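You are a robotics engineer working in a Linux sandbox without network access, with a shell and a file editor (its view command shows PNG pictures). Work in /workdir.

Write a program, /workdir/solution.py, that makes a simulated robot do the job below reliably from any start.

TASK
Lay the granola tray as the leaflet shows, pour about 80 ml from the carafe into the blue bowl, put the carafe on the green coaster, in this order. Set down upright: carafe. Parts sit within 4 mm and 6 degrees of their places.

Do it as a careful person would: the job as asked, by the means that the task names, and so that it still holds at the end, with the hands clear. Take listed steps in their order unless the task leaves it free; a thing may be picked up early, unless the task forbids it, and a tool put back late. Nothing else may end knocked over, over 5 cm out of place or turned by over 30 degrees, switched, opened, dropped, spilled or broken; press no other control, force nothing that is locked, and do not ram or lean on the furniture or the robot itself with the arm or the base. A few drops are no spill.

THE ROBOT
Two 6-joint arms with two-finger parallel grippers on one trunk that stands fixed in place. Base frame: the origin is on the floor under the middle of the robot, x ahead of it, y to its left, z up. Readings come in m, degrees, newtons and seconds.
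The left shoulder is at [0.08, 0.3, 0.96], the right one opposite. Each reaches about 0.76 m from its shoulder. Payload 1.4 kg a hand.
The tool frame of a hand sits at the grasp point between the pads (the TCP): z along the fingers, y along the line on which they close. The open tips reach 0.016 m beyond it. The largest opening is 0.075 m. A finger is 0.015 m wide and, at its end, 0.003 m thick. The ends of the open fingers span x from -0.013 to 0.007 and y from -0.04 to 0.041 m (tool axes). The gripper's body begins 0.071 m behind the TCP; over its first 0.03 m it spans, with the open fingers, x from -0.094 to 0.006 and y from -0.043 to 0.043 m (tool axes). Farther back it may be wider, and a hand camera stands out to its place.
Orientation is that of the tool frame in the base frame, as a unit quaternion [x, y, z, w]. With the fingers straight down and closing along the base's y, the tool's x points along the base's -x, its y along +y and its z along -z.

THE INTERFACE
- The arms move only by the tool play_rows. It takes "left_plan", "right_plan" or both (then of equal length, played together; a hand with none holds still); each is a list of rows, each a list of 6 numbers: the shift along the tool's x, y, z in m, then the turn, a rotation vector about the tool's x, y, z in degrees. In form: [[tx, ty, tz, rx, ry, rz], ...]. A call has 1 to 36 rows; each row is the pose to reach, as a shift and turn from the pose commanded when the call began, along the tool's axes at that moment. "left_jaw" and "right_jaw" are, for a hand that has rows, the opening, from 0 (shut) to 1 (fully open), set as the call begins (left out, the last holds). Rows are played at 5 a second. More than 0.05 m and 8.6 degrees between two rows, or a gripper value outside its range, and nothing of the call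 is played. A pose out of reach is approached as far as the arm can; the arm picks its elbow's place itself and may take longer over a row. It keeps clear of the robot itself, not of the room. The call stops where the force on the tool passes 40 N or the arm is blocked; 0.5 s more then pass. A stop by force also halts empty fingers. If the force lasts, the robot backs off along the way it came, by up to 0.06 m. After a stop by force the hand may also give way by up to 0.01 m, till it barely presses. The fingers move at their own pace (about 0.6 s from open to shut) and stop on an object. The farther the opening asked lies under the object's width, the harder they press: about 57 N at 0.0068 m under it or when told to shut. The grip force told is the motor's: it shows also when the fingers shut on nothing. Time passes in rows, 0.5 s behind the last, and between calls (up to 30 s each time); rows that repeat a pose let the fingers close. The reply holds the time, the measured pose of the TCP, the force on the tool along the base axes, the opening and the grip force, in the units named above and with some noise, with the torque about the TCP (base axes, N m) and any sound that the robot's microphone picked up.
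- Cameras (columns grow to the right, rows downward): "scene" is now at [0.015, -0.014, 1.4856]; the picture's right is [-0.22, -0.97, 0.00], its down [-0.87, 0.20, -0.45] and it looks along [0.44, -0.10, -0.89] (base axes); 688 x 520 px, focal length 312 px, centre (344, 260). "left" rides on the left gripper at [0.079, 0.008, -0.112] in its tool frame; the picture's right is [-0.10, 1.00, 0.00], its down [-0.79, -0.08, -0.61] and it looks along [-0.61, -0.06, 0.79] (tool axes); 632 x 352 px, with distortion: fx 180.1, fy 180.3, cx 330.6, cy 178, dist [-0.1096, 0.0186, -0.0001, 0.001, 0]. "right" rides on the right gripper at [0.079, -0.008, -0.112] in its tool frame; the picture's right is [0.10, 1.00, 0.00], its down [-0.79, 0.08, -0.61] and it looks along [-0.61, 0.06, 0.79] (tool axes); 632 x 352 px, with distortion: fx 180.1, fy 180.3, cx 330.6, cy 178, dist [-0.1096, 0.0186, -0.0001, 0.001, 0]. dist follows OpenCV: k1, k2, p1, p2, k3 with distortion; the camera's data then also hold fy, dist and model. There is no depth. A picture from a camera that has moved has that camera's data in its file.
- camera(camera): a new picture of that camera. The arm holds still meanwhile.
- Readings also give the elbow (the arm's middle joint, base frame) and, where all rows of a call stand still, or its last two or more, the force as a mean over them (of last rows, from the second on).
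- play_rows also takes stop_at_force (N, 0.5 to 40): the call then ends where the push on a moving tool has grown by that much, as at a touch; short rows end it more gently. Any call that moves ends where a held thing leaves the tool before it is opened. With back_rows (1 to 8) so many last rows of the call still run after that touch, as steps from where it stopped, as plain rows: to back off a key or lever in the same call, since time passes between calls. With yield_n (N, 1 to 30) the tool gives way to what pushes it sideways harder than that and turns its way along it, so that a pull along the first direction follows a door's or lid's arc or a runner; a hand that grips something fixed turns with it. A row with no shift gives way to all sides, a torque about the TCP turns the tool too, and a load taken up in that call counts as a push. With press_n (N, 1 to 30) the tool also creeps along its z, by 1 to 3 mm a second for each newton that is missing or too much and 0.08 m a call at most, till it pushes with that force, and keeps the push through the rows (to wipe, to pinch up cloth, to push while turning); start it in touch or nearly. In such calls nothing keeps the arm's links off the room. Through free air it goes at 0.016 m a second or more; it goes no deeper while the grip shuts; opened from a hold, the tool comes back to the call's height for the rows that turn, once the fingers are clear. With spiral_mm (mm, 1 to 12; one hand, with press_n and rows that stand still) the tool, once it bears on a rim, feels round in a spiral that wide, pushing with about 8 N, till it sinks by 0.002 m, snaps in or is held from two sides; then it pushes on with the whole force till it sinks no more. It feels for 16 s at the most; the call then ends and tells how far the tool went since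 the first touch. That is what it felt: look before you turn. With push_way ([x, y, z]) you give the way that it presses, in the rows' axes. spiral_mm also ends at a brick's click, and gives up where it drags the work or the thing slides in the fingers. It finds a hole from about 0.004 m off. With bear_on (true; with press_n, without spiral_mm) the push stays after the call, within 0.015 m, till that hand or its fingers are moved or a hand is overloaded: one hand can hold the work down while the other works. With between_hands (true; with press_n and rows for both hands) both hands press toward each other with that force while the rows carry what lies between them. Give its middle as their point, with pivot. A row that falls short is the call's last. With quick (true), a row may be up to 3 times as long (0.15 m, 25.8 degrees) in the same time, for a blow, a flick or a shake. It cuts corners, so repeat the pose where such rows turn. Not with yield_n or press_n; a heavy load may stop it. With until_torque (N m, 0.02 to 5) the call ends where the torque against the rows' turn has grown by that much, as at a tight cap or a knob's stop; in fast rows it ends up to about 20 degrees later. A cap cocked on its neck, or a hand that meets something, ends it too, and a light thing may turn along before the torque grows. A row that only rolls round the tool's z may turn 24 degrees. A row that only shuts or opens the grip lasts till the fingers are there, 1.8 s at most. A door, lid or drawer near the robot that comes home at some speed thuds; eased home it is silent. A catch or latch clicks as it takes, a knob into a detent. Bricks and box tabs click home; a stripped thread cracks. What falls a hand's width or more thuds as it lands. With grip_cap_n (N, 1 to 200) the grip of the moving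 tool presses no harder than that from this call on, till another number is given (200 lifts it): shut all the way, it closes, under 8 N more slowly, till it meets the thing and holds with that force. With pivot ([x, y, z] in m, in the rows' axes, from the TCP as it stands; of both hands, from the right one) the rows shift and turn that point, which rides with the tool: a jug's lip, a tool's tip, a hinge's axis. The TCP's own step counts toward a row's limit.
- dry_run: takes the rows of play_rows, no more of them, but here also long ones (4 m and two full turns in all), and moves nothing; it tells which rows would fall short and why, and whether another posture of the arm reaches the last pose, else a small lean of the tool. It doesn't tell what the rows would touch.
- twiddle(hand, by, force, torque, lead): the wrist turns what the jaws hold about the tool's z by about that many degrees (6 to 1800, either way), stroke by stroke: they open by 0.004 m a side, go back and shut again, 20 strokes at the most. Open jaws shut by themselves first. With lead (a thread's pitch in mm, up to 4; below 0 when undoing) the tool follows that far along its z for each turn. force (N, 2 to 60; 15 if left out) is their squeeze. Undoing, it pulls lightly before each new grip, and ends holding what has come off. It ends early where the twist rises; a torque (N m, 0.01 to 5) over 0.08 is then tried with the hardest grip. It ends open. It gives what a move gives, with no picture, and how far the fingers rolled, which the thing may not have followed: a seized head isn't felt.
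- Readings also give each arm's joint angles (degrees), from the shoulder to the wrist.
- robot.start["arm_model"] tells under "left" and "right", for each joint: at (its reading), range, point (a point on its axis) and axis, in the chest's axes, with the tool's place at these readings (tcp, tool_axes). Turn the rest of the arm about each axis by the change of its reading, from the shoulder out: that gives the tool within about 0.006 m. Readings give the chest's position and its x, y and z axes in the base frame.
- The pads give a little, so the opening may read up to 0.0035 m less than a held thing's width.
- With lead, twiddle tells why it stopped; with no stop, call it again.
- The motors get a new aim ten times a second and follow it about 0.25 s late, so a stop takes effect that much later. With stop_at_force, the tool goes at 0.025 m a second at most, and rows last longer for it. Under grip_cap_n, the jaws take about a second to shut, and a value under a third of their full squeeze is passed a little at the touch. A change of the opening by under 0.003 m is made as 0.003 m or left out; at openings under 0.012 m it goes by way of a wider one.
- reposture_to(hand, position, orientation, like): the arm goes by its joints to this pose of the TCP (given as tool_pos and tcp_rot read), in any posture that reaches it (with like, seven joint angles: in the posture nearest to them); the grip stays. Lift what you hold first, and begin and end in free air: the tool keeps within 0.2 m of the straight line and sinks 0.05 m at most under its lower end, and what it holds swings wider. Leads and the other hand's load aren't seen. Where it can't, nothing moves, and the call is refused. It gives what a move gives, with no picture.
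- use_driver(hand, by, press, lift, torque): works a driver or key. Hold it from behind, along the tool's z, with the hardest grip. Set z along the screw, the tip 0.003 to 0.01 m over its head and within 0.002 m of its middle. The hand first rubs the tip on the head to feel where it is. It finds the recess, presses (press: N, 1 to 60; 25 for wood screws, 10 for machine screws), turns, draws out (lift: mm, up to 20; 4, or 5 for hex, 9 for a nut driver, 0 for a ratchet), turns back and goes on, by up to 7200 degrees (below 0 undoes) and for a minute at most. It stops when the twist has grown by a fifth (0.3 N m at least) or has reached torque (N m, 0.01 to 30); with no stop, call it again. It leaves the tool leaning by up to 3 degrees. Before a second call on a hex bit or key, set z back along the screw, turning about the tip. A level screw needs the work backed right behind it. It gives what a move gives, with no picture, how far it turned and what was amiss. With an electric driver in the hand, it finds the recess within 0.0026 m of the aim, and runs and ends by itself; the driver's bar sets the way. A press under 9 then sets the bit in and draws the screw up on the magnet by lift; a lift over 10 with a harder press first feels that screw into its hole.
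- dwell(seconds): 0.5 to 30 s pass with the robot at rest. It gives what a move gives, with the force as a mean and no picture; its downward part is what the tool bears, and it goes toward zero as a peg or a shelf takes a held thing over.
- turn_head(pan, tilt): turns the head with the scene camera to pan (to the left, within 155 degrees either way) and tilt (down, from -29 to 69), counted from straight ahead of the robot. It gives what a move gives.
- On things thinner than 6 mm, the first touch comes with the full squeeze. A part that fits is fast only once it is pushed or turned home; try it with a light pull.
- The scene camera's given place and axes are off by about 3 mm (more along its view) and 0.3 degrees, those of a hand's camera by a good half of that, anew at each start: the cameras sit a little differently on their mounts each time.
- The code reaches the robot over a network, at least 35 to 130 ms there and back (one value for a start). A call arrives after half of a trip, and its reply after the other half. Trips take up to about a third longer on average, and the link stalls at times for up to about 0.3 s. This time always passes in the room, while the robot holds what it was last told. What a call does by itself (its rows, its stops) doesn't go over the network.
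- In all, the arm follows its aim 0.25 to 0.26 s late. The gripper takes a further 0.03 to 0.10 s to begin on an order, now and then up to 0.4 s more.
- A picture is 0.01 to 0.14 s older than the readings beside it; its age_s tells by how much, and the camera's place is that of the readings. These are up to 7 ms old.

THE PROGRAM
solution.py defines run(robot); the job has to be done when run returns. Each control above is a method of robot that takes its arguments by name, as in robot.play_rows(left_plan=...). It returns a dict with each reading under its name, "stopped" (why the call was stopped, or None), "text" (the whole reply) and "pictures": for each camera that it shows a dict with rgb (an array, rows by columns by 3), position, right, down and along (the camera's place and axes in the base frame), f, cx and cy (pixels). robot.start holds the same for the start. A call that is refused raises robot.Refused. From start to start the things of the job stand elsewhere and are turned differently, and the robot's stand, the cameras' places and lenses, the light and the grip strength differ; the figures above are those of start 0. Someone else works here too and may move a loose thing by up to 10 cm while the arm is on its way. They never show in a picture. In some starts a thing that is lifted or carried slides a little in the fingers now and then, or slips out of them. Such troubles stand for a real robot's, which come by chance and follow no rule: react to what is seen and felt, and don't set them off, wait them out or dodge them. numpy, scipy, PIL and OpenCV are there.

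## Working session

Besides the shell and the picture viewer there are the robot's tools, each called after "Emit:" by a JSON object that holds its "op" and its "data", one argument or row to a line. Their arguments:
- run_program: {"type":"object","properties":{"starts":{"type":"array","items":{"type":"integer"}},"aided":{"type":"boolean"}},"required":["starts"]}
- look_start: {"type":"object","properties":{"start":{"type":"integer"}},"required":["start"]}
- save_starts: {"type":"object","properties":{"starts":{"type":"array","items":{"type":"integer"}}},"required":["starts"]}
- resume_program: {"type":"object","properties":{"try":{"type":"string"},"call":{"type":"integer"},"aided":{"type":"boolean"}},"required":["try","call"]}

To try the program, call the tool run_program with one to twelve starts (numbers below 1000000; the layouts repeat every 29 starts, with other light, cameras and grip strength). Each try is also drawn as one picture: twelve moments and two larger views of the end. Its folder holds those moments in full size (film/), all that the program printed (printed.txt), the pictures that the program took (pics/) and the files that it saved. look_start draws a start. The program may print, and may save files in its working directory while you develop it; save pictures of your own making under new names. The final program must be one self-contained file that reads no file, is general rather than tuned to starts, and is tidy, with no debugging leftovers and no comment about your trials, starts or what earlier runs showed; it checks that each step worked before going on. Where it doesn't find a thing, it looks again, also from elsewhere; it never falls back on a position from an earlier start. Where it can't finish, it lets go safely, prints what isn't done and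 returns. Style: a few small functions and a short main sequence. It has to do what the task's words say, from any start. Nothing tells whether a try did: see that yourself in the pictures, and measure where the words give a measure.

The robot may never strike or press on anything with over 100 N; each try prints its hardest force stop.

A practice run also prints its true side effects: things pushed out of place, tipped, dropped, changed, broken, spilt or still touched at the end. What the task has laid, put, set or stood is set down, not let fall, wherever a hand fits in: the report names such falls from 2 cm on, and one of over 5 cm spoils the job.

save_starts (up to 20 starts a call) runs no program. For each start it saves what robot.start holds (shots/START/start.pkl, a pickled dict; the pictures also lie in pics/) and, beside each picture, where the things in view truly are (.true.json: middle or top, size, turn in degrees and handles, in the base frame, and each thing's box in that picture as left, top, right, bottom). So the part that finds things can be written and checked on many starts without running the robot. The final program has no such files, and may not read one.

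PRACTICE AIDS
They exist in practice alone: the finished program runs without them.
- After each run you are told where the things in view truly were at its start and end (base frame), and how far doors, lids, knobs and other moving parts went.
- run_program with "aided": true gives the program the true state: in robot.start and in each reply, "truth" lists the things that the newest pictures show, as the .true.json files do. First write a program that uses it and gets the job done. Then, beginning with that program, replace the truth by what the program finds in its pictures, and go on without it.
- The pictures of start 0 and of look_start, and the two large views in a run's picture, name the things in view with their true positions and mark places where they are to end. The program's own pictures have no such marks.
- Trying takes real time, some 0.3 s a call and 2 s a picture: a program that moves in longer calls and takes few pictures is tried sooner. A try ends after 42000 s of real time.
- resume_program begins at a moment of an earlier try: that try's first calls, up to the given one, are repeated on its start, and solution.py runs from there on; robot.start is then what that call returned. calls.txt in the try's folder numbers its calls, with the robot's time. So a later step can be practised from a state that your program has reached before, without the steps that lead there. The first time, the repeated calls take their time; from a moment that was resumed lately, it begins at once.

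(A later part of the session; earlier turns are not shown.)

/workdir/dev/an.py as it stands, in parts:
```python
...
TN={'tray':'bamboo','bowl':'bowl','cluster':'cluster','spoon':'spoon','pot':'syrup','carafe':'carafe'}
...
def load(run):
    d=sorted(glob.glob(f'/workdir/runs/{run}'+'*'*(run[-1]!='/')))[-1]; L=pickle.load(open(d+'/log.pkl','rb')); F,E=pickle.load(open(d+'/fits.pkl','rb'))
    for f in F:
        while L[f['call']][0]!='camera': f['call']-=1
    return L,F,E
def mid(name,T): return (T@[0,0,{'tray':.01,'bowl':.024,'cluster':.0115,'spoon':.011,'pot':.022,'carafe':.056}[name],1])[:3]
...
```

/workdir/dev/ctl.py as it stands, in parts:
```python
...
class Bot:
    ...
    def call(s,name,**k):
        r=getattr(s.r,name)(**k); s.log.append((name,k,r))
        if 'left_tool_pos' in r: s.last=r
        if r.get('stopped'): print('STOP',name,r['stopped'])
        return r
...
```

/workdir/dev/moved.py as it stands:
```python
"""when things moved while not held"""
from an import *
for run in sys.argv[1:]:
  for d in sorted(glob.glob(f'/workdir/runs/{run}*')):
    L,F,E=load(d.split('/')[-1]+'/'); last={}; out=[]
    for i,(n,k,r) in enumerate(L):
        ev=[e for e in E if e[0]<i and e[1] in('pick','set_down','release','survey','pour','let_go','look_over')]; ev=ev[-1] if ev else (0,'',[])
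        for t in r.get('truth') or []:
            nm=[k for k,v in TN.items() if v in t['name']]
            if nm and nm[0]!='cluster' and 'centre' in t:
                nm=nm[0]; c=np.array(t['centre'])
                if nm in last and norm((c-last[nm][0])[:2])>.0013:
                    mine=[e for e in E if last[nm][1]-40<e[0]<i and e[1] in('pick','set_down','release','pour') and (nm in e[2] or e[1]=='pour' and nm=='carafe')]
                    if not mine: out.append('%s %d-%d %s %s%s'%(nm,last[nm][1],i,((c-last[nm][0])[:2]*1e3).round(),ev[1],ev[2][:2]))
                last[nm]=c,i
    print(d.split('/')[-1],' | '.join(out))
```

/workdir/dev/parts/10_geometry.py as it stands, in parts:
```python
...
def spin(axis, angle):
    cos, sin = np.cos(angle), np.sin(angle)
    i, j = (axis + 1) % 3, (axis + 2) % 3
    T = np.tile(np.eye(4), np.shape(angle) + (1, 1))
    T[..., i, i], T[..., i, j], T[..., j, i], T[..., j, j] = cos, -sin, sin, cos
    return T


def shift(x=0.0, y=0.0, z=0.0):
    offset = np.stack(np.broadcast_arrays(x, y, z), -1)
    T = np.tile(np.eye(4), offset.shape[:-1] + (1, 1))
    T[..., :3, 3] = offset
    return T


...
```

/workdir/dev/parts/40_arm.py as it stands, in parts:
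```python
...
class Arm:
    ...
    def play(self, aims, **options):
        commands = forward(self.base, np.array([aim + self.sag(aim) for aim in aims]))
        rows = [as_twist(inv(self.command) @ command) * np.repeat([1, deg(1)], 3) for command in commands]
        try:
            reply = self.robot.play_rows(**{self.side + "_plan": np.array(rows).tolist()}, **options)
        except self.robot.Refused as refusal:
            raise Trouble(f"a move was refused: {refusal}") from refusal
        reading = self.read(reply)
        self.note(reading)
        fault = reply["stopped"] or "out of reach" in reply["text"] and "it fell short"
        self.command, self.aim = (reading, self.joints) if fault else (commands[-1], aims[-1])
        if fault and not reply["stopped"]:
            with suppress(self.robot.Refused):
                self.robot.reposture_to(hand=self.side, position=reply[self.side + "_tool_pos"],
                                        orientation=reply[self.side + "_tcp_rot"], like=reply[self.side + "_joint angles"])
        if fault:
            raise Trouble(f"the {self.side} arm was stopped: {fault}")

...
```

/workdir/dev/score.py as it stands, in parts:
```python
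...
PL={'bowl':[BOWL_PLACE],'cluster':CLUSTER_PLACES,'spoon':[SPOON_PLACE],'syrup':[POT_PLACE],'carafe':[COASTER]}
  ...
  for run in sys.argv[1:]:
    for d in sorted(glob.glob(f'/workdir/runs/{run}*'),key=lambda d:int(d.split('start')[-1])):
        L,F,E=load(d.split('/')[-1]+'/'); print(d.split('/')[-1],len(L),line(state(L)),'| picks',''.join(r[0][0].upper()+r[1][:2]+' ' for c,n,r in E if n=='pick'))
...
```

```bash
cd /workdir/dev; sed -i 's/(nm in e\[2\] or/(nm in [x for x in e[2] if isinstance(x,str)] or/' moved.py; python moved.py 021_start0 022;  python an.py 022_start2 cluster 199 420 | cut -c1-330 | grep -v "^== survey \['cluster'\] *$"; python - <<'E'
from an import *
L,F,E=load('022_start2')
for i in list(range(102,106))+list(range(122,128)):
    n,k,r=L[i]
    if n=='play_rows': print(i,len(k['left_plan']),k.get('left_jaw'),r['time_s'],r['left_opening'],r['left_grip_force'],[(np.array(t['centre'])*1e3) for t in r['truth'] if 'cluster' in t['name'] and norm(np.subtract(t['centre'],r['left_tool_pos']))<.04],np.array(r['left_tool_pos'])*1e3)
E
```

```text
021_start0 tray 12-13 [-2. -1.] pick['left', 'bowl'] | bowl 165-166 [-2.  0.] release['right', 'cluster'] | bowl 235-236 [-1.  1.] release['right', 'cluster'] | bowl 386-387 [4. 1.] pick['right', 'cluster'] | bowl 388-389 [ 0. -3.] pick['right', 'cluster'] | bowl 406-407 [ 0. -2.] release['right', 'cluster'] | carafe 558-559 [-3. 19.] pour['right'] | carafe 560-561 [-3. 17.] pour['right']
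022_start1 
022_start2 bowl 223-224 [ 1. -3.] release['right', 'cluster'] | bowl 234-235 [1. 2.] pick['right', 'cluster'] | bowl 240-241 [2. 1.] pick['right', 'cluster'] | bowl 241-242 [-4. -2.] pick['right', 'cluster'] | bowl 251-252 [4. 0.] pick['right', 'cluster'] | bowl 254-255 [-3. -1.] pick['right', 'cluster'] | bowl 256-257 [-1.  1.] set_down['right', 'cluster'] | bowl 280-281 [ 1. -2.] release['right', 'cluster'] | bowl 281-282 [-2.  1.] release['right', 'cluster'] | bowl 284-285 [3. 0.] survey['cluster'] | bowl 300-301 [-2.  0.] pick['right', 'cluster'] | bowl 312-313 [-1. -1.] let_go['cluster'] | bowl 358-359 [1. 1.] pick['right', 'cluster'] | bowl 364-365 [0. 2.] let_go['cluster']
022_start3 bowl 124-125 [-2.  2.] release['left', 'cluster'] | bowl 365-366 [ 2. -3.] pour['right'] | bowl 367-368 [-2.  4.] pour['right']
022_start4 bowl 333-334 [1. 1.] set_down['right', 'pot'] | spoon 333-334 [0. 2.] set_down['right', 'pot']
199 clus* 23/26  [ 0.6 -0.7 -0.3] t2/2 
== set_down ['right', 'cluster'] | 201 clus* 19/27  [ 1.5 -1.4 -0.9] t1/2 | 203 clus* 18/27  [ 0.9  1.6 -1. ] t1/2 | 211 clus* 7/14 FAIL [ 0.8  0.3 -2. ] t1/3 | 219 clus* 11/14  [ 1.7 -0.5 -2. ] 
== release ['right', 'cluster', 'tray'] | 227 clus 21/24  [ 2.4  0.8 -0.6] 
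== survey ['cluster'] | 230 clus 23/24  [-0.   3.1  0.6] 
== pick ['right', 'cluster'] | 233 clus 22/26  [ 2.5  0.9 -0.6] | 240 clus 18/21  [ 0.6 -1.9 -0.4] | 247 clus 11/17  [ 3.6  0.1 -0.4] | 253 clus 12/15  [ 3.3  0.  -0.4] | 256 clus* 12/14  [ 3.7 -1.9  0.3] t2/2 
== set_down ['right', 'cluster'] | 258 clus* 21/27  [ 2.8 -0.5 -0.4] t1/1 | 260 clus* 20/27  [ 3.2  0.7 -0.3] t1/1 | 267 clus* 9/14 FAIL [ 2.4  1.2 -1.3] t1/1 | 275 clus* 8/14 FAIL [ 2.4  1.  -0.6] 
== release ['right', 'cluster', 'tray'] | 284 clus 17/21  [ 2.2 -0.5 -0.5] 
== survey ['cluster'] | 287 clus 23/24  [0.9 2.1 0.6] 
== pick ['right', 'cluster'] | 290 clus 24/26  [ 1.2  0.2 -0.4] | 299 clus 18/23  [ 1.4  0.2 -0.3] | 306 clus 11/19  [ 2.4  1.2 -0.4] | 309 clus 7/14 FAIL [ 1.4  1.2 -0.4] | 312 clus* 8/14 FAIL [ 2.5  0.5 -0.2] t2/2 | 312 clus* 8/14 FAIL [ 2.5  0.5 -0.2] t2/2 
== TROUBLE pick the cluster is no longer seen in the fingers 
== let_go ['cluster'] 
== survey ['cluster'] | 320 clus 23/24  [0.9 1.2 0.6] 
== TROUBLE survey not found: cluster 
== let_go ['cluster'] 
== survey ['cluster'] | 344 clus 23/24  [0.8 1.6 0.6] | 354 clus 24/24  [ 1.  -1.8 -1.3] 
== pick ['right', 'cluster'] | 358 clus 15/15  [ 1.2 -1.4 -1. ] | 364 clus 5/13 FAIL [-0.9 -3.3 -1.9] t0/2 
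== TROUBLE pick the cluster is not where it was 
== let_go ['cluster'] 
== survey ['cluster'] | 368 clus 23/24  [1.1 1.8 0.6] | 389 clus 9/24 FAIL [  92.  -120.2   -1.5] 
== pick ['right', 'cluster'] | 392 clus 10/26  [  95.1 -123.8   -1.4] | 404 clus 10/31  [  94.2 -123.8   -1.5] | 415 clus 9/37 FAIL [  94.2 -123.8   -1.5] 
== TROUBLE pick the cluster is not where it was 
== let_go ['cluster']
102 3 None 169.1 0.0423 0.1 [array([407., 288., 755.])] [407.1 293.  767.8]
104 3 0.0 172.0 0.0196 2.1 [array([411., 284., 755.])] [409.9 293.1 772.4]
105 3 0.56 173.4 0.0416 0.1 [array([411., 284., 755.])] [409.8 293.  772.4]
123 3 0.0 209.3 0.0272 6.7 [array([410., 284., 755.])] [410.7 288.4 767.3]
125 2 None 210.4 0.0272 6.5 [array([410., 284., 755.])] [410.7 288.4 767.3]
126 7 None 212.1 0.013 0.0 [array([411., 283., 755.])] [409.5 288.2 787.1]
127 2 None 213.0 0.0 31.5 [array([411., 283., 755.])] [408.7 288.4 786.3]
```

```bash
cd /workdir/dev; cat ba.py shapes.py; python - <<'E'
from an import *
L,F,E=load('022_start3'); print([(t['name'],t.get('size')) for t in L[0][2]['truth']][:9]); print(L[0][2]['truth'][1])
E
```

```text
"""offline: fits the outline models to logged pictures with the true poses"""
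from an import *
import scipy.linalg, json, os
from shapes import SH
MID={'tray':.01,'bowl':.024,'cluster':.0115,'spoon':.011,'pot':.022,'carafe':.056}
class P:
    mean=np.zeros(0); sig=np.zeros(0)
    @staticmethod
    def add(sig,mean=None):
        i=np.arange(len(sig))+len(P.mean); P.mean=np.r_[P.mean,np.zeros(len(sig)) if mean is None else mean]; P.sig=np.r_[P.sig,sig]; return i
def sdist(v,pts,cam,e):
    rim,n=v.silhouette(pts,cam)
    if len(rim)==0: return np.zeros(len(e))
    px=v.pixels(rim,cam); k=((e[:,None]-px)**2).sum(2).argmin(1); return ((e-px[k])*n[k]).sum(1)
def outl(name,x): return [Outline(p,*o) for p,o in zip(SH[name]['f'](*x),SH[name]['o'])]
obs=[]; links=[]; x0=[]
shape={n:P.add(np.array([s for _,s in SH[n]['p'].values()],float),np.array([m for m,_ in SH[n]['p'].values()],float)) for n in SH}
init={}
for run in sys.argv[1].split(','):
    L,F,E=load(run); T0=[t for t in L[0][2]['truth'] if 'bamboo' in t['name']][0]; T0=shift(*T0['centre'][:2],.74)@spin(Z,rad(T0['yaw']))
    cal={s:(P.add(rad([1.5,1.5,1.5,3,3,3])),P.add(np.full(3,8*MM)),P.add(spread(1.2,2,.15,.15))) for s in('left','right')}; objs={}; pics={}; last={}
    for f in F:
        c=f['call']; side=L[c][1]['camera']; tr=L[c][2].get('truth')
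        if side=='scene' or not tr or f['name'] not in SH or not f['ok']: continue
        G=T0@inv(f['tray']); Pz=G@f['pose']; ts=[t for t in tr+([t for t in L[0][2]['truth'] if 'bamboo' in t['name']]) if TN[f['name']] in t['name'] and 'centre' in t]
        if not ts: continue
        t=min(ts,key=lambda t:norm(mid(f['name'],Pz)-t['centre']))
        if norm(mid(f['name'],Pz)-t['centre'])>.015: continue
        T,v,th=restore(L,f); keep={}
        fit=View.fit; View.fit=lambda s,t:keep.update(v=s); T.see(v,th); View.fit=fit
        arm=T.arms[side=='right']
        if c not in pics:
            pics[c]=P.add(FLEX*(1 if side not in last else 30))
            if side in last: links.append((last[side][0],pics[c],0.995*np.exp(-norm(arm.joints-last[side][1])/1.2)))
            last[side]=(pics[c],arm.joints)
        key=(f['name'],*t['centre'],t['yaw'],t['tilt']); roundish=f['name'] not in('tray','spoon')
        if key not in objs:
            A=shift(*t['centre'])@spin(Z,rad(t['yaw']))
            s=np.r_[.3*MM,.3*MM,.3*MM,rad([max(t['tilt'],.2)]*2),rad(.3)]
            if f['name']=='tray': s[2:5]=1e-5
            objs[key]=(A,P.add(s))
        obs.append(dict(run=run,c=c,name=f['name'],v=keep['v'],arm=arm,cal=cal[side],flex=pics[c],obj=objs[key],rel=inv(f['pose'])@f['cam'],held=f['held'],turn=heading(Pz)-rad(t['yaw']) if roundish else 0))
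x=P.mean.copy(); print(len(obs),'fits',len(x),'unknowns')
def rel(o,x):
    a=o['arm']; z,s,m=o['cal']; A,i=o['obj']
    cam=forward(a.base+x[s],a.joints+x[z])@as_pose(x[o['flex']])@a.mount@as_pose(x[m])
    return inv(A@as_pose(x[i])@shift(z=-MID[o['name']]))@cam
for it in range(int(sys.argv[2])):
    H=np.diag(1/P.sig**2); g=(P.mean-x)/P.sig**2
    for a,b,k in links:
        w=1/(FLEX**2*(1-k*k)); r=x[b]-k*x[a]; H[b,b]+=w; H[a,a]+=k*k*w; H[a,b]-=k*w; H[b,a]-=k*w; g[b]-=w*r; g[a]+=k*w*r
    stat={}
    for o in obs:
        idx=np.r_[np.concatenate(o['cal']),o['flex'],o['obj'][1]]; R=rel(o,x); M=[]
        for i in idx: y=x.copy(); y[i]+=1e-5; M.append(as_twist(inv(R)@rel(o,y))/1e-5)
        M=np.array(M).T; v=o['v']; si=shape[o['name']]; O=outl(o['name'],x[si])
        if it<3:   # start from the poses that the program found
            r=as_twist(inv(R)@spin(Z,o['turn'])@o['rel']); w=1/np.r_[[.004]*3,[.03]*3]**2*(1 if o['name']=='tray' else .05); H[np.ix_(idx,idx)]+=M.T@(w[:,None]*M); g[idx]+=M.T@(w*r); continue
        rows=v.matches(O,R,6 if it<6 else 4)
        if len(rows)<12: continue
        here=v.pixels(rows[:,:3],R); n=rows[:,3:5]; r=((rows[:,5:7]-here)*n).sum(1)
        J=np.stack([((v.pixels(rows[:,:3],R@as_pose(d))-here)*n).sum(1) for d in 1e-5*np.eye(6)],1)/1e-5@M
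        Js=np.zeros((len(r),len(si)))
        for k in range(len(si)):
            y=x[si].copy(); y[k]+=.3
            for j,(a,b) in enumerate(zip(O,outl(o['name'],y))):
                m=rows[:,9]==j
                if m.any() and not np.allclose(a.points,b.points): Js[m,k]=-sdist(v,b.points,R,here[m])/.3+sdist(v,a.points,R,here[m])/.3
        J=np.c_[J,Js.clip(-4,4)]; idx=np.r_[idx,si]; sc=np.maximum(1.5*rows[:,8],2 if it<6 else 0); w=.15*rows[:,7]/(1+(r/sc)**2)**2/sc**2
        H[np.ix_(idx,idx)]+=J.T@(w[:,None]*J); g[idx]+=J.T@(w*r); o['rows'],o['r'],o['R']=rows,r,R
        for j in range(len(O)): m=rows[:,9]==j; stat.setdefault((o['name'],j),[]).append(np.c_[r[m],rows[m,7],rows[m,8]])
    x+=scipy.linalg.solve(H,g,assume_a='pos')
for k,s in stat.items(): s=np.vstack(s); m=s[:,1]>.5; print(k,len(s),'strong %.2f good %.2f mad %.2f px'%(m.mean(),(s[:,1]*(abs(s[:,0])<2*s[:,2])).mean(),1.48*np.median(abs(s[m,0]))))
sd=np.sqrt(np.diag(inv(H)))
for n,i in shape.items(): print(n,', '.join('%s=%.1f(%.1f)'%(k,a,b) for k,a,b in zip(SH[n]['p'],x[i],sd[i])))
fl=np.array([x[i] for i in {o['flex'][0]:o['flex'] for o in obs}.values()]); print('flex rms',fl.std(0)[:3]*1e3,deg(fl.std(0)[3:])*10,'/10')
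pickle.dump([dict(run=o['run'],c=o['c'],name=o['name'],R=o['R'],rows=o['rows'],r=o['r'],held=o['held']) for o in obs if 'R' in o],open('ba.pkl','wb'))
from sol import *
SH={
'tray':dict(p=dict(xt=(150,.3),yt=(115,.3),zt=(19,2),xb=(150,3),yb=(115,3),zb=(0,3),cx=(-100,1),cy=(-65,1),cr=(40,1),cz=(12,2)),
  f=lambda xt,yt,zt,xb,yb,zb,cx,cy,cr,cz:[np.r_[frame(xb,yb,zb),frame(xt,yt,zt)],lathe((cr,cz),at=(cx,cy))],o=[((0,.35,.35),),((0,-.6,-.2),)]),
'bowl':dict(p=dict(r1=(38,4),z1=(1,2),r8=(45,3),r18=(49,3),r30=(52,3),rt=(59.3,2),zt=(47,2)),
  f=lambda r1,z1,r8,r18,r30,rt,zt:[lathe((r1,z1),(r8,8),(r18,18),(r30,30),(rt,zt))],o=[((0,-.11,-.11),.6*MM)]),
'cluster':dict(p=dict(r0=(11,3),z0=(1,2),r1=(14,3),z1=(6,2),r2=(11,3),r3=(5,3),z3=(22,2)),
  f=lambda r0,z0,r1,z1,r2,r3,z3:[lathe((r0,z0),(r1,z1),(r2,13),(r3,z3),count=16)],o=[((0,.2,.35),1.2*MM)]),
'spoon':dict(p=dict(x0=(-98,2),w1=(9.5,2),t1=(4,2),z1=(4.5,2),w2=(11,2),t2=(6,2),z2=(8.5,2),x3=(10,3),w3=(10,2),t3=(7,2),z3=(14.5,2),hx=(69.5,3),hl=(29.4,2),hw=(20.3,2),hz=(11,3),hb=(2.5,3),ht=(0,3)),
  f=lambda x0,w1,t1,z1,w2,t2,z2,x3,w3,t3,z3,hx,hl,hw,hz,hb,ht:[oval_bar((x0,4,2,z1),(x0+6,w1,t1,z1),(-50,w2,t2,z2),(x3,w3,t3,z3)),
     carry(shift(hx*MM,0,hz*MM)@spin(Y,rad(ht)),np.r_[lathe((1,0)),lathe((.6,hb-hz))]*(hl,hw,1))],o=[((0,-.35,.05),.7*MM),(ANY_EDGE,.7*MM)]),
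'pot':dict(p=dict(r0=(21.5,2),z0=(0,2),r1=(22.5,2),rt=(22.5,2),zt=(44,2),m=(18.5,2),mz=(44,2),n=(18.5,2),nz=(44,2)),
  f=lambda r0,z0,r1,rt,zt,m,mz,n,nz:[lathe((r0,z0),(r1,15),(rt,zt)),lathe((m,mz)),lathe((n,nz))],o=[(ANY_EDGE,),((0,.5,.3),.2*MM,1),((-.4,0,0),.2*MM,-1)]),
'carafe':dict(p=dict(r=(19,2),z=(111,2),r0=(25.5,2),z0=(1,3),r1=(25,2)),
  f=lambda r,z,r0,z0,r1:[lathe((r,z)),lathe((r0,z0),(r1,55))],o=[(DARK_LINE,),(ANY_EDGE,.6*MM)]),
}
[('blue bowl', [0.12, 0.118, 0.048]), ('breakfast spoon', [0.198, 0.041, 0.022]), ('syrup pot', [0.045, 0.045, 0.044]), ('large granola cluster', [0.029, 0.03, 0.023]), ('large granola cluster', [0.029, 0.03, 0.023]), ('large granola cluster', [0.029, 0.03, 0.023]), ('bamboo granola tray', [0.3, 0.23, 0.02]), ('carafe', [0.052, 0.052, 0.112]), ('green coaster', [0.072, 0.072])]
{'name': 'breakfast spoon', 'centre': [0.573, -0.227, 0.754], 'size': [0.198, 0.041, 0.022], 'yaw': 177.0, 'tilt': 0, 'foot_top_z': [0.743, 0.766]}
```

```bash
cd /workdir/dev; cat > rel.py <<'E'
"""after each release: true error of the place, error of the belief at release and after the look (tray frame, mm)"""
from an import *
from score import PL,state
rows=[]
for run in sys.argv[1:]:
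  for d in sorted(glob.glob(f'/workdir/runs/{run}*')):
    L,F,E=load(d.split('/')[-1]+'/'); out=[]
    for c,n,r in E:
        if n!='release': continue
        fs=[f for f in F if f['call']>c and f['name']==r[1]]
        if not fs: continue
        f=fs[0]; tr=L[f['call']][2]['truth']; T0=[t for k in range(f['call']+1) for t in L[k][2].get('truth') or [] if 'bamboo' in t['name']][-1]; T0=shift(*T0['centre'][:2],.74)@spin(Z,rad(T0['yaw']))
        B=inv(f['tray'])@f['pose']; b=mid(r[1],B); ts=[(inv(T0)@[*t['centre'],1])[:3] for t in tr if TN[r[1]] in t['name'] and 'centre' in t]
        if not ts: continue
        t=min(ts,key=lambda t:norm(t-b)); p=min(PL[{'pot':'syrup'}.get(r[1],r[1])],key=lambda p:norm(p[:2,3]-t[:2]))[:3,3]
        if norm((p-t)[:2])>.012: continue
        eye=(inv(f['tray'])@f['cam'])[:3,3]-b; u=eye[:2]/norm(eye[:2]); Q=np.array([u,(-u[1],u[0])]); b0=mid(r[1],inv(f['tray'])@f['before'])
        rows.append((r[1],*(Q@(t-p)[:2]*1e3),*(Q@(b0-t)[:2]*1e3),*(Q@(b-t)[:2]*1e3),(b-t)[2]*1e3,*((t-p)[:2]*1e3)))
        out.append('%d%s%s t%s b%s%s'%(c,r[0][0].upper(),r[1][:2],(Q@(t-p)[:2]*1e3).round(1),(Q@(b-t)[:2]*1e3).round(1),'' if f['ok'] else 'F'))
    if len(sys.argv)<4: print(d.split('/')[-1],' | '.join(out).replace('  ',' '))
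print('toward camera, across: true place error | belief error before look | after look, z | true error in tray frame')
for n in TN:
    a=np.array([r[1:] for r in rows if r[0]==n])
    if len(a): print(n,len(a),'mean',a.mean(0),'sd',a.std(0))
E
python rel.py 021_start0 022; (time python ba.py 021_start0,022_start2,022_start3,022_start4,014 9) 2>&1 | tail -22
```

```text
021_start0 44Lbo t[-0.2 1.1] b[-0.7 -0.1] | 95Rcl t[2.2 0.1] b[-0.7 -1. ] | 163Rcl t[ 2.2 -3. ] b[-2.1 1.2] | 234Rcl t[-1.3 -1.1] b[0.7 0.1] | 271Rsp t[-1.2 -0.4] b[-0.6 -1.9] | 326Rsp t[1.8 1.7] b[-1.1 -1.1] | 365Rpo t[1.7 1.1] b[-0.9 -0.3] | 405Rcl t[-1.8 -0.6] b[0.4 0.4] | 489Rca t[0.2 0.1] b[-0.2 0.9] | 579Rca t[-4. -2.8] b[ 1.6 -1.3] | 658Rca t[-6. -2.7] b[ 2.2 -1.1] | 736Rca t[-3.9 -1.8] b[ 1. -1.4] | 807Rca t[-4.8 -0.9] b[ 1.3 -0.8]
022_start1 
022_start2 39Lbo t[ 1.4 -1.2] b[-0.3 -0.1] | 85Rcl t[3.9 0. ] b[-2.1 -1.4] | 222Rcl t[3.9 3.1] b[-2.1 1.4] | 279Rcl t[2.9 0.7] b[-0.7 2.1]
022_start3 40Lbo t[1.7 0.3] b[-1. -0.5] | 78Lcl t[-0.1 1.1] b[ 1. -0.5] | 123Lcl t[0.6 3. ] b[-0.5 -1.8] | 163Lcl t[ 1.2 -0.2] b[-1.4 0.4] | 247Lsp t[-2.7 2.3] b[ 1.4 -0.3] | 331Lpo t[-1.  0.2] b[ 0.6 -0.6] | 406Rca t[ 3.4 -0.5] b[-3.2 -0.3]
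022_start4 39Lbo t[ 1.8 -1.6] b[-0.3 1.2] | 81Rcl t[ 1. -1.4] b[-0.3 -0.4] | 153Rcl t[-0.3 -1. ] b[0.5 0.8] | 225Rcl t[-0.5 1.1] b[ 0.2 -0.1] | 255Rsp t[-1.  0.6] b[ 0.1 -1. ] | 294Rpo t[-0.5 -0.6] b[ 1.7 -1.8] | 336Rpo t[-0.6 1.6] b[-1. -1.] | 396Rca t[5.6 0.9] b[-6.7 0.9]
toward camera, across: true place error | belief error before look | after look, z | true error in tray frame
bowl 4 mean [ 1.2 -0.3 -0.8  0.3 -0.6  0.1  0.5 -0.7 -0.8] sd [0.8 1.1 0.3 0.8 0.3 0.7 0.2 1.3 0.7]
cluster 13 mean [ 1.1  0.1 -0.6  0.2 -0.5  0.1  0.3  0.8 -1.2] sd [1.8 1.6 1.4 1.3 1.1 1.1 0.7 1.6 1.5]
spoon 4 mean [-0.8  1.   0.4 -1.1 -0.1 -1.1  1.8  1.2  0.9] sd [1.6 1.  1.1 0.6 0.9 0.6 0.5 1.2 1.4]
pot 4 mean [-0.1  0.6  0.1 -0.9  0.1 -0.9  1.8  0.7  0.5] sd [1.  0.9 1.2 0.5 1.1 0.6 1.  1.  0.7]
carafe 7 mean [-1.4 -1.1 -1.2  0.1 -0.6 -0.4  3.  -0.6  1.9] sd [4.1 1.3 2.5 0.8 3.  0.9 0.8 3.3 2.6]
Still running in the background as job /tmp/bash_jobs.1000/a4211daea3ec (pid 6346).
```

```bash
cd /workdir/dev; cat > cl.py <<'E'
from an import *
A=[]
for run in sys.argv[1:]:
  for d in sorted(glob.glob(f'/workdir/runs/{run}*')):
    L,F,E=load(d.split('/')[-1]+'/')
    for f in F:
        if f['name']!='cluster' or not f['ok'] or f['held'] or L[f['call']][1]['camera']=='scene': continue
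        tr=L[f['call']][2]['truth']; T0=[t for k in range(f['call']+1) for t in L[k][2].get('truth') or [] if 'bamboo' in t['name']][-1]; T0=shift(*T0['centre'][:2],.74)@spin(Z,rad(T0['yaw']))
        G=T0@inv(f['tray']); b=mid('cluster',G@f['pose']); ts=[t for t in tr if 'cluster' in t['name']]
        if not ts: continue
        t=min(ts,key=lambda t:norm(b-t['centre']))
        if norm(b-t['centre'])>.008 or norm(b[:2]-T0[:2,3])>.13: continue
        eye=(G@f['cam'])[:3,3]-b; e=(b-t['centre'])[:2]*1e3
        A.append((complex(*e),np.exp(1j*rad(t['yaw'])),np.exp(1j*np.arctan2(eye[1],eye[0])),1,f['debug']['good'].sum()/len(f['debug']['good'])))
A=np.array(A); x=np.linalg.lstsq(A[:,1:4],A[:,0],rcond=None)[0]; print(len(A),'by yaw, by view, const',x.round(2),'rms per axis before',np.sqrt((abs(A[:,0])**2).mean()/2),'after',np.sqrt((abs(A[:,0]-A[:,1:4]@x)**2).mean()/2))
E
python cl.py 021_start0 021_start1 021_start3 022 014; cat /tmp/bash_jobs.1000/a4211daea3ec/stdout | tail -20
```

```text
86 by yaw, by view, const [-0.3+0.1j  0. +0.3j  0.4+0.3j] rms per axis before 1.2895860953036224 after 1.2220230965463825
021_start0 44Lbo t[-0.2 1.1] b[-0.7 -0.1] | 95Rcl t[2.2 0.1] b[-0.7 -1. ] | 163Rcl t[ 2.2 -3. ] b[-2.1 1.2] | 234Rcl t[-1.3 -1.1] b[0.7 0.1] | 271Rsp t[-1.2 -0.4] b[-0.6 -1.9] | 326Rsp t[1.8 1.7] b[-1.1 -1.1] | 365Rpo t[1.7 1.1] b[-0.9 -0.3] | 405Rcl t[-1.8 -0.6] b[0.4 0.4] | 489Rca t[0.2 0.1] b[-0.2 0.9] | 579Rca t[-4. -2.8] b[ 1.6 -1.3] | 658Rca t[-6. -2.7] b[ 2.2 -1.1] | 736Rca t[-3.9 -1.8] b[ 1. -1.4] | 807Rca t[-4.8 -0.9] b[ 1.3 -0.8]
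022_start1 
022_start2 39Lbo t[ 1.4 -1.2] b[-0.3 -0.1] | 85Rcl t[3.9 0. ] b[-2.1 -1.4] | 222Rcl t[3.9 3.1] b[-2.1 1.4] | 279Rcl t[2.9 0.7] b[-0.7 2.1]
022_start3 40Lbo t[1.7 0.3] b[-1. -0.5] | 78Lcl t[-0.1 1.1] b[ 1. -0.5] | 123Lcl t[0.6 3. ] b[-0.5 -1.8] | 163Lcl t[ 1.2 -0.2] b[-1.4 0.4] | 247Lsp t[-2.7 2.3] b[ 1.4 -0.3] | 331Lpo t[-1.  0.2] b[ 0.6 -0.6] | 406Rca t[ 3.4 -0.5] b[-3.2 -0.3]
022_start4 39Lbo t[ 1.8 -1.6] b[-0.3 1.2] | 81Rcl t[ 1. -1.4] b[-0.3 -0.4] | 153Rcl t[-0.3 -1. ] b[0.5 0.8] | 225Rcl t[-0.5 1.1] b[ 0.2 -0.1] | 255Rsp t[-1.  0.6] b[ 0.1 -1. ] | 294Rpo t[-0.5 -0.6] b[ 1.7 -1.8] | 336Rpo t[-0.6 1.6] b[-1. -1.] | 396Rca t[5.6 0.9] b[-6.7 0.9]
toward camera, across: true place error | belief error before look | after look, z | true error in tray frame
bowl 4 mean [ 1.2 -0.3 -0.8  0.3 -0.6  0.1  0.5 -0.7 -0.8] sd [0.8 1.1 0.3 0.8 0.3 0.7 0.2 1.3 0.7]
cluster 13 mean [ 1.1  0.1 -0.6  0.2 -0.5  0.1  0.3  0.8 -1.2] sd [1.8 1.6 1.4 1.3 1.1 1.1 0.7 1.6 1.5]
spoon 4 mean [-0.8  1.   0.4 -1.1 -0.1 -1.1  1.8  1.2  0.9] sd [1.6 1.  1.1 0.6 0.9 0.6 0.5 1.2 1.4]
pot 4 mean [-0.1  0.6  0.1 -0.9  0.1 -0.9  1.8  0.7  0.5] sd [1.  0.9 1.2 0.5 1.1 0.6 1.  1.  0.7]
carafe 7 mean [-1.4 -1.1 -1.2  0.1 -0.6 -0.4  3.  -0.6  1.9] sd [4.1 1.3 2.5 0.8 3.  0.9 0.8 3.3 2.6]
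bash: line 313:  6354 Killed                     python ba.py 021_start0,022_start2,022_start3,022_start4,014 9

real	18m34.179s
user	0m10.961s
sys	6m9.584s
```

```bash
cd /workdir/dev; python - <<'E'
from an import *
for run in ('021_start0','022_start2','022_start4','022_start3'):
    L,F,E=load(run); last=None; out=[]
    for i,(n,k,r) in enumerate(L):
        for t in r.get('truth') or []:
            if 'bamboo' in t['name']:
                c=(*t['centre'][:2],t['yaw'])
                if c!=last:
                    ev=[e for e in E if e[0]<i and e[1] in('pick','set_down','release','survey','pour','let_go','look_over')]; ev=ev[-1] if ev else (0,'',[])
                    out.append('%d %s %s%s'%(i,c,ev[1],[x for x in ev[2] if isinstance(x,str)][:2])); last=c
    print(run,' | '.join(out[:12]))
L,F,E=load('021_start0')
for i in range(5,16):
    n,k,r=L[i]
    if n=='play_rows': print(i,list(k),len(k.get('left_plan',[])),np.array(r['left_tool_pos'])*1e3,r['left_ft_force'],r['time_s'])
E
```

```text
021_start0 0 (0.506, -0.115, -104.0) [] | 13 (0.504, -0.116, -103.0) pick['left', 'bowl'] | 407 (0.504, -0.118, -103.0) release['right', 'cluster']
022_start2 0 (0.482, -0.097, -92.0) [] | 241 (0.483, -0.097, -92.0) pick['right', 'cluster'] | 281 (0.483, -0.098, -92.0) release['right', 'cluster'] | 316 (0.483, -0.099, -92.0) let_go['cluster']
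022_start4 0 (0.458, -0.113, -81.0) [] | 334 (0.459, -0.111, -81.0) set_down['right', 'pot'] | 336 (0.46, -0.111, -81.0) set_down['right', 'pot']
022_start3 0 (0.517, 0.118, -97.0) []
7 ['left_plan'] 29 [391.1  -9.7 806.5] [-3.0, 3.8, 0.1] 23.2
9 ['left_plan'] 14 [387.3 -99.6 887.9] [4.7, -4.8, 0.9] 26.7
11 ['left_plan'] 21 [419.9  41.  782.2] [2.1, -1.9, 15.8] 31.6
13 ['left_plan', 'left_jaw'] 3 [426.4  41.7 779.1] [0.8, 0.0, 14.5] 33.1
14 ['left_plan'] 30 [553.9 221.1 849.3] [3.3, -0.2, -0.2] 39.7
```

```bash
cd /workdir/dev; python an.py 022_start4 carafe,tray 345 404 | cut -c1-1200; python an.py 022_start4 show 353 364 369 371; cp a.png b.png; python an.py 022_start3 show 356 363 367 405; python -c "
import cv2,numpy as np; cv2.imwrite('a.png',np.vstack([cv2.imread('b.png'),cv2.imread('a.png')]))"
```

```text
345 tray 138/185  | 347 tray 175/206  
== survey ['carafe'] | 350 tray 120/127  | 350 cara 22/42  [ 5.9 -3.2  0.1] 
== serve [] 
== pick ['right', 'carafe'] | 353 tray 155/185  | 353 cara 74/103  [2.9 1.  1.2] | 356 tray 150/179  | 356 cara 68/114  [2.8 1.  1.1] | 360 tray 143/171  | 360 cara 80/108  [2.7 1.  1.2] | 362 cara 62/87  [2.7 1.4 1.1] | 365 cara* 62/87  [3.2 0.5 2.2] 
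== pour ['right'] | 369 cara* 68/88  [2.7 2.4 1.3] t1/3 | 369 tray 108/136  | 371 cara* 64/86  [1.3 2.  1. ] t44/47 | 371 tray 133/157  | 374 tray 145/172  | 376 cara* 68/87  [ 2.  -0.8  0.6] t11/13 | 376 tray 124/154  | 378 cara* 59/85  [1.2 1.  3.2] t2/2 | 378 tray 134/157  
== set_down ['right', 'carafe'] | 380 cara* 70/89  [0.5 3.1 1.1] t2/1 | 380 tray 85/150  | 382 tray 75/150  | 382 cara* 69/89  [ 1.4  3.1 -0.1] | 386 tray 71/127  | 386 cara* 71/89  [ 1.2  3.2 -0.1] t1/2 | 394 tray 80/136  | 394 cara* 70/89  [ 0.2  3.1 -1.3] 
== release ['right', 'carafe', 'tray'] | 401 tray 68/90  | 401 cara 73/99  [1.  6.7 1.6]
```

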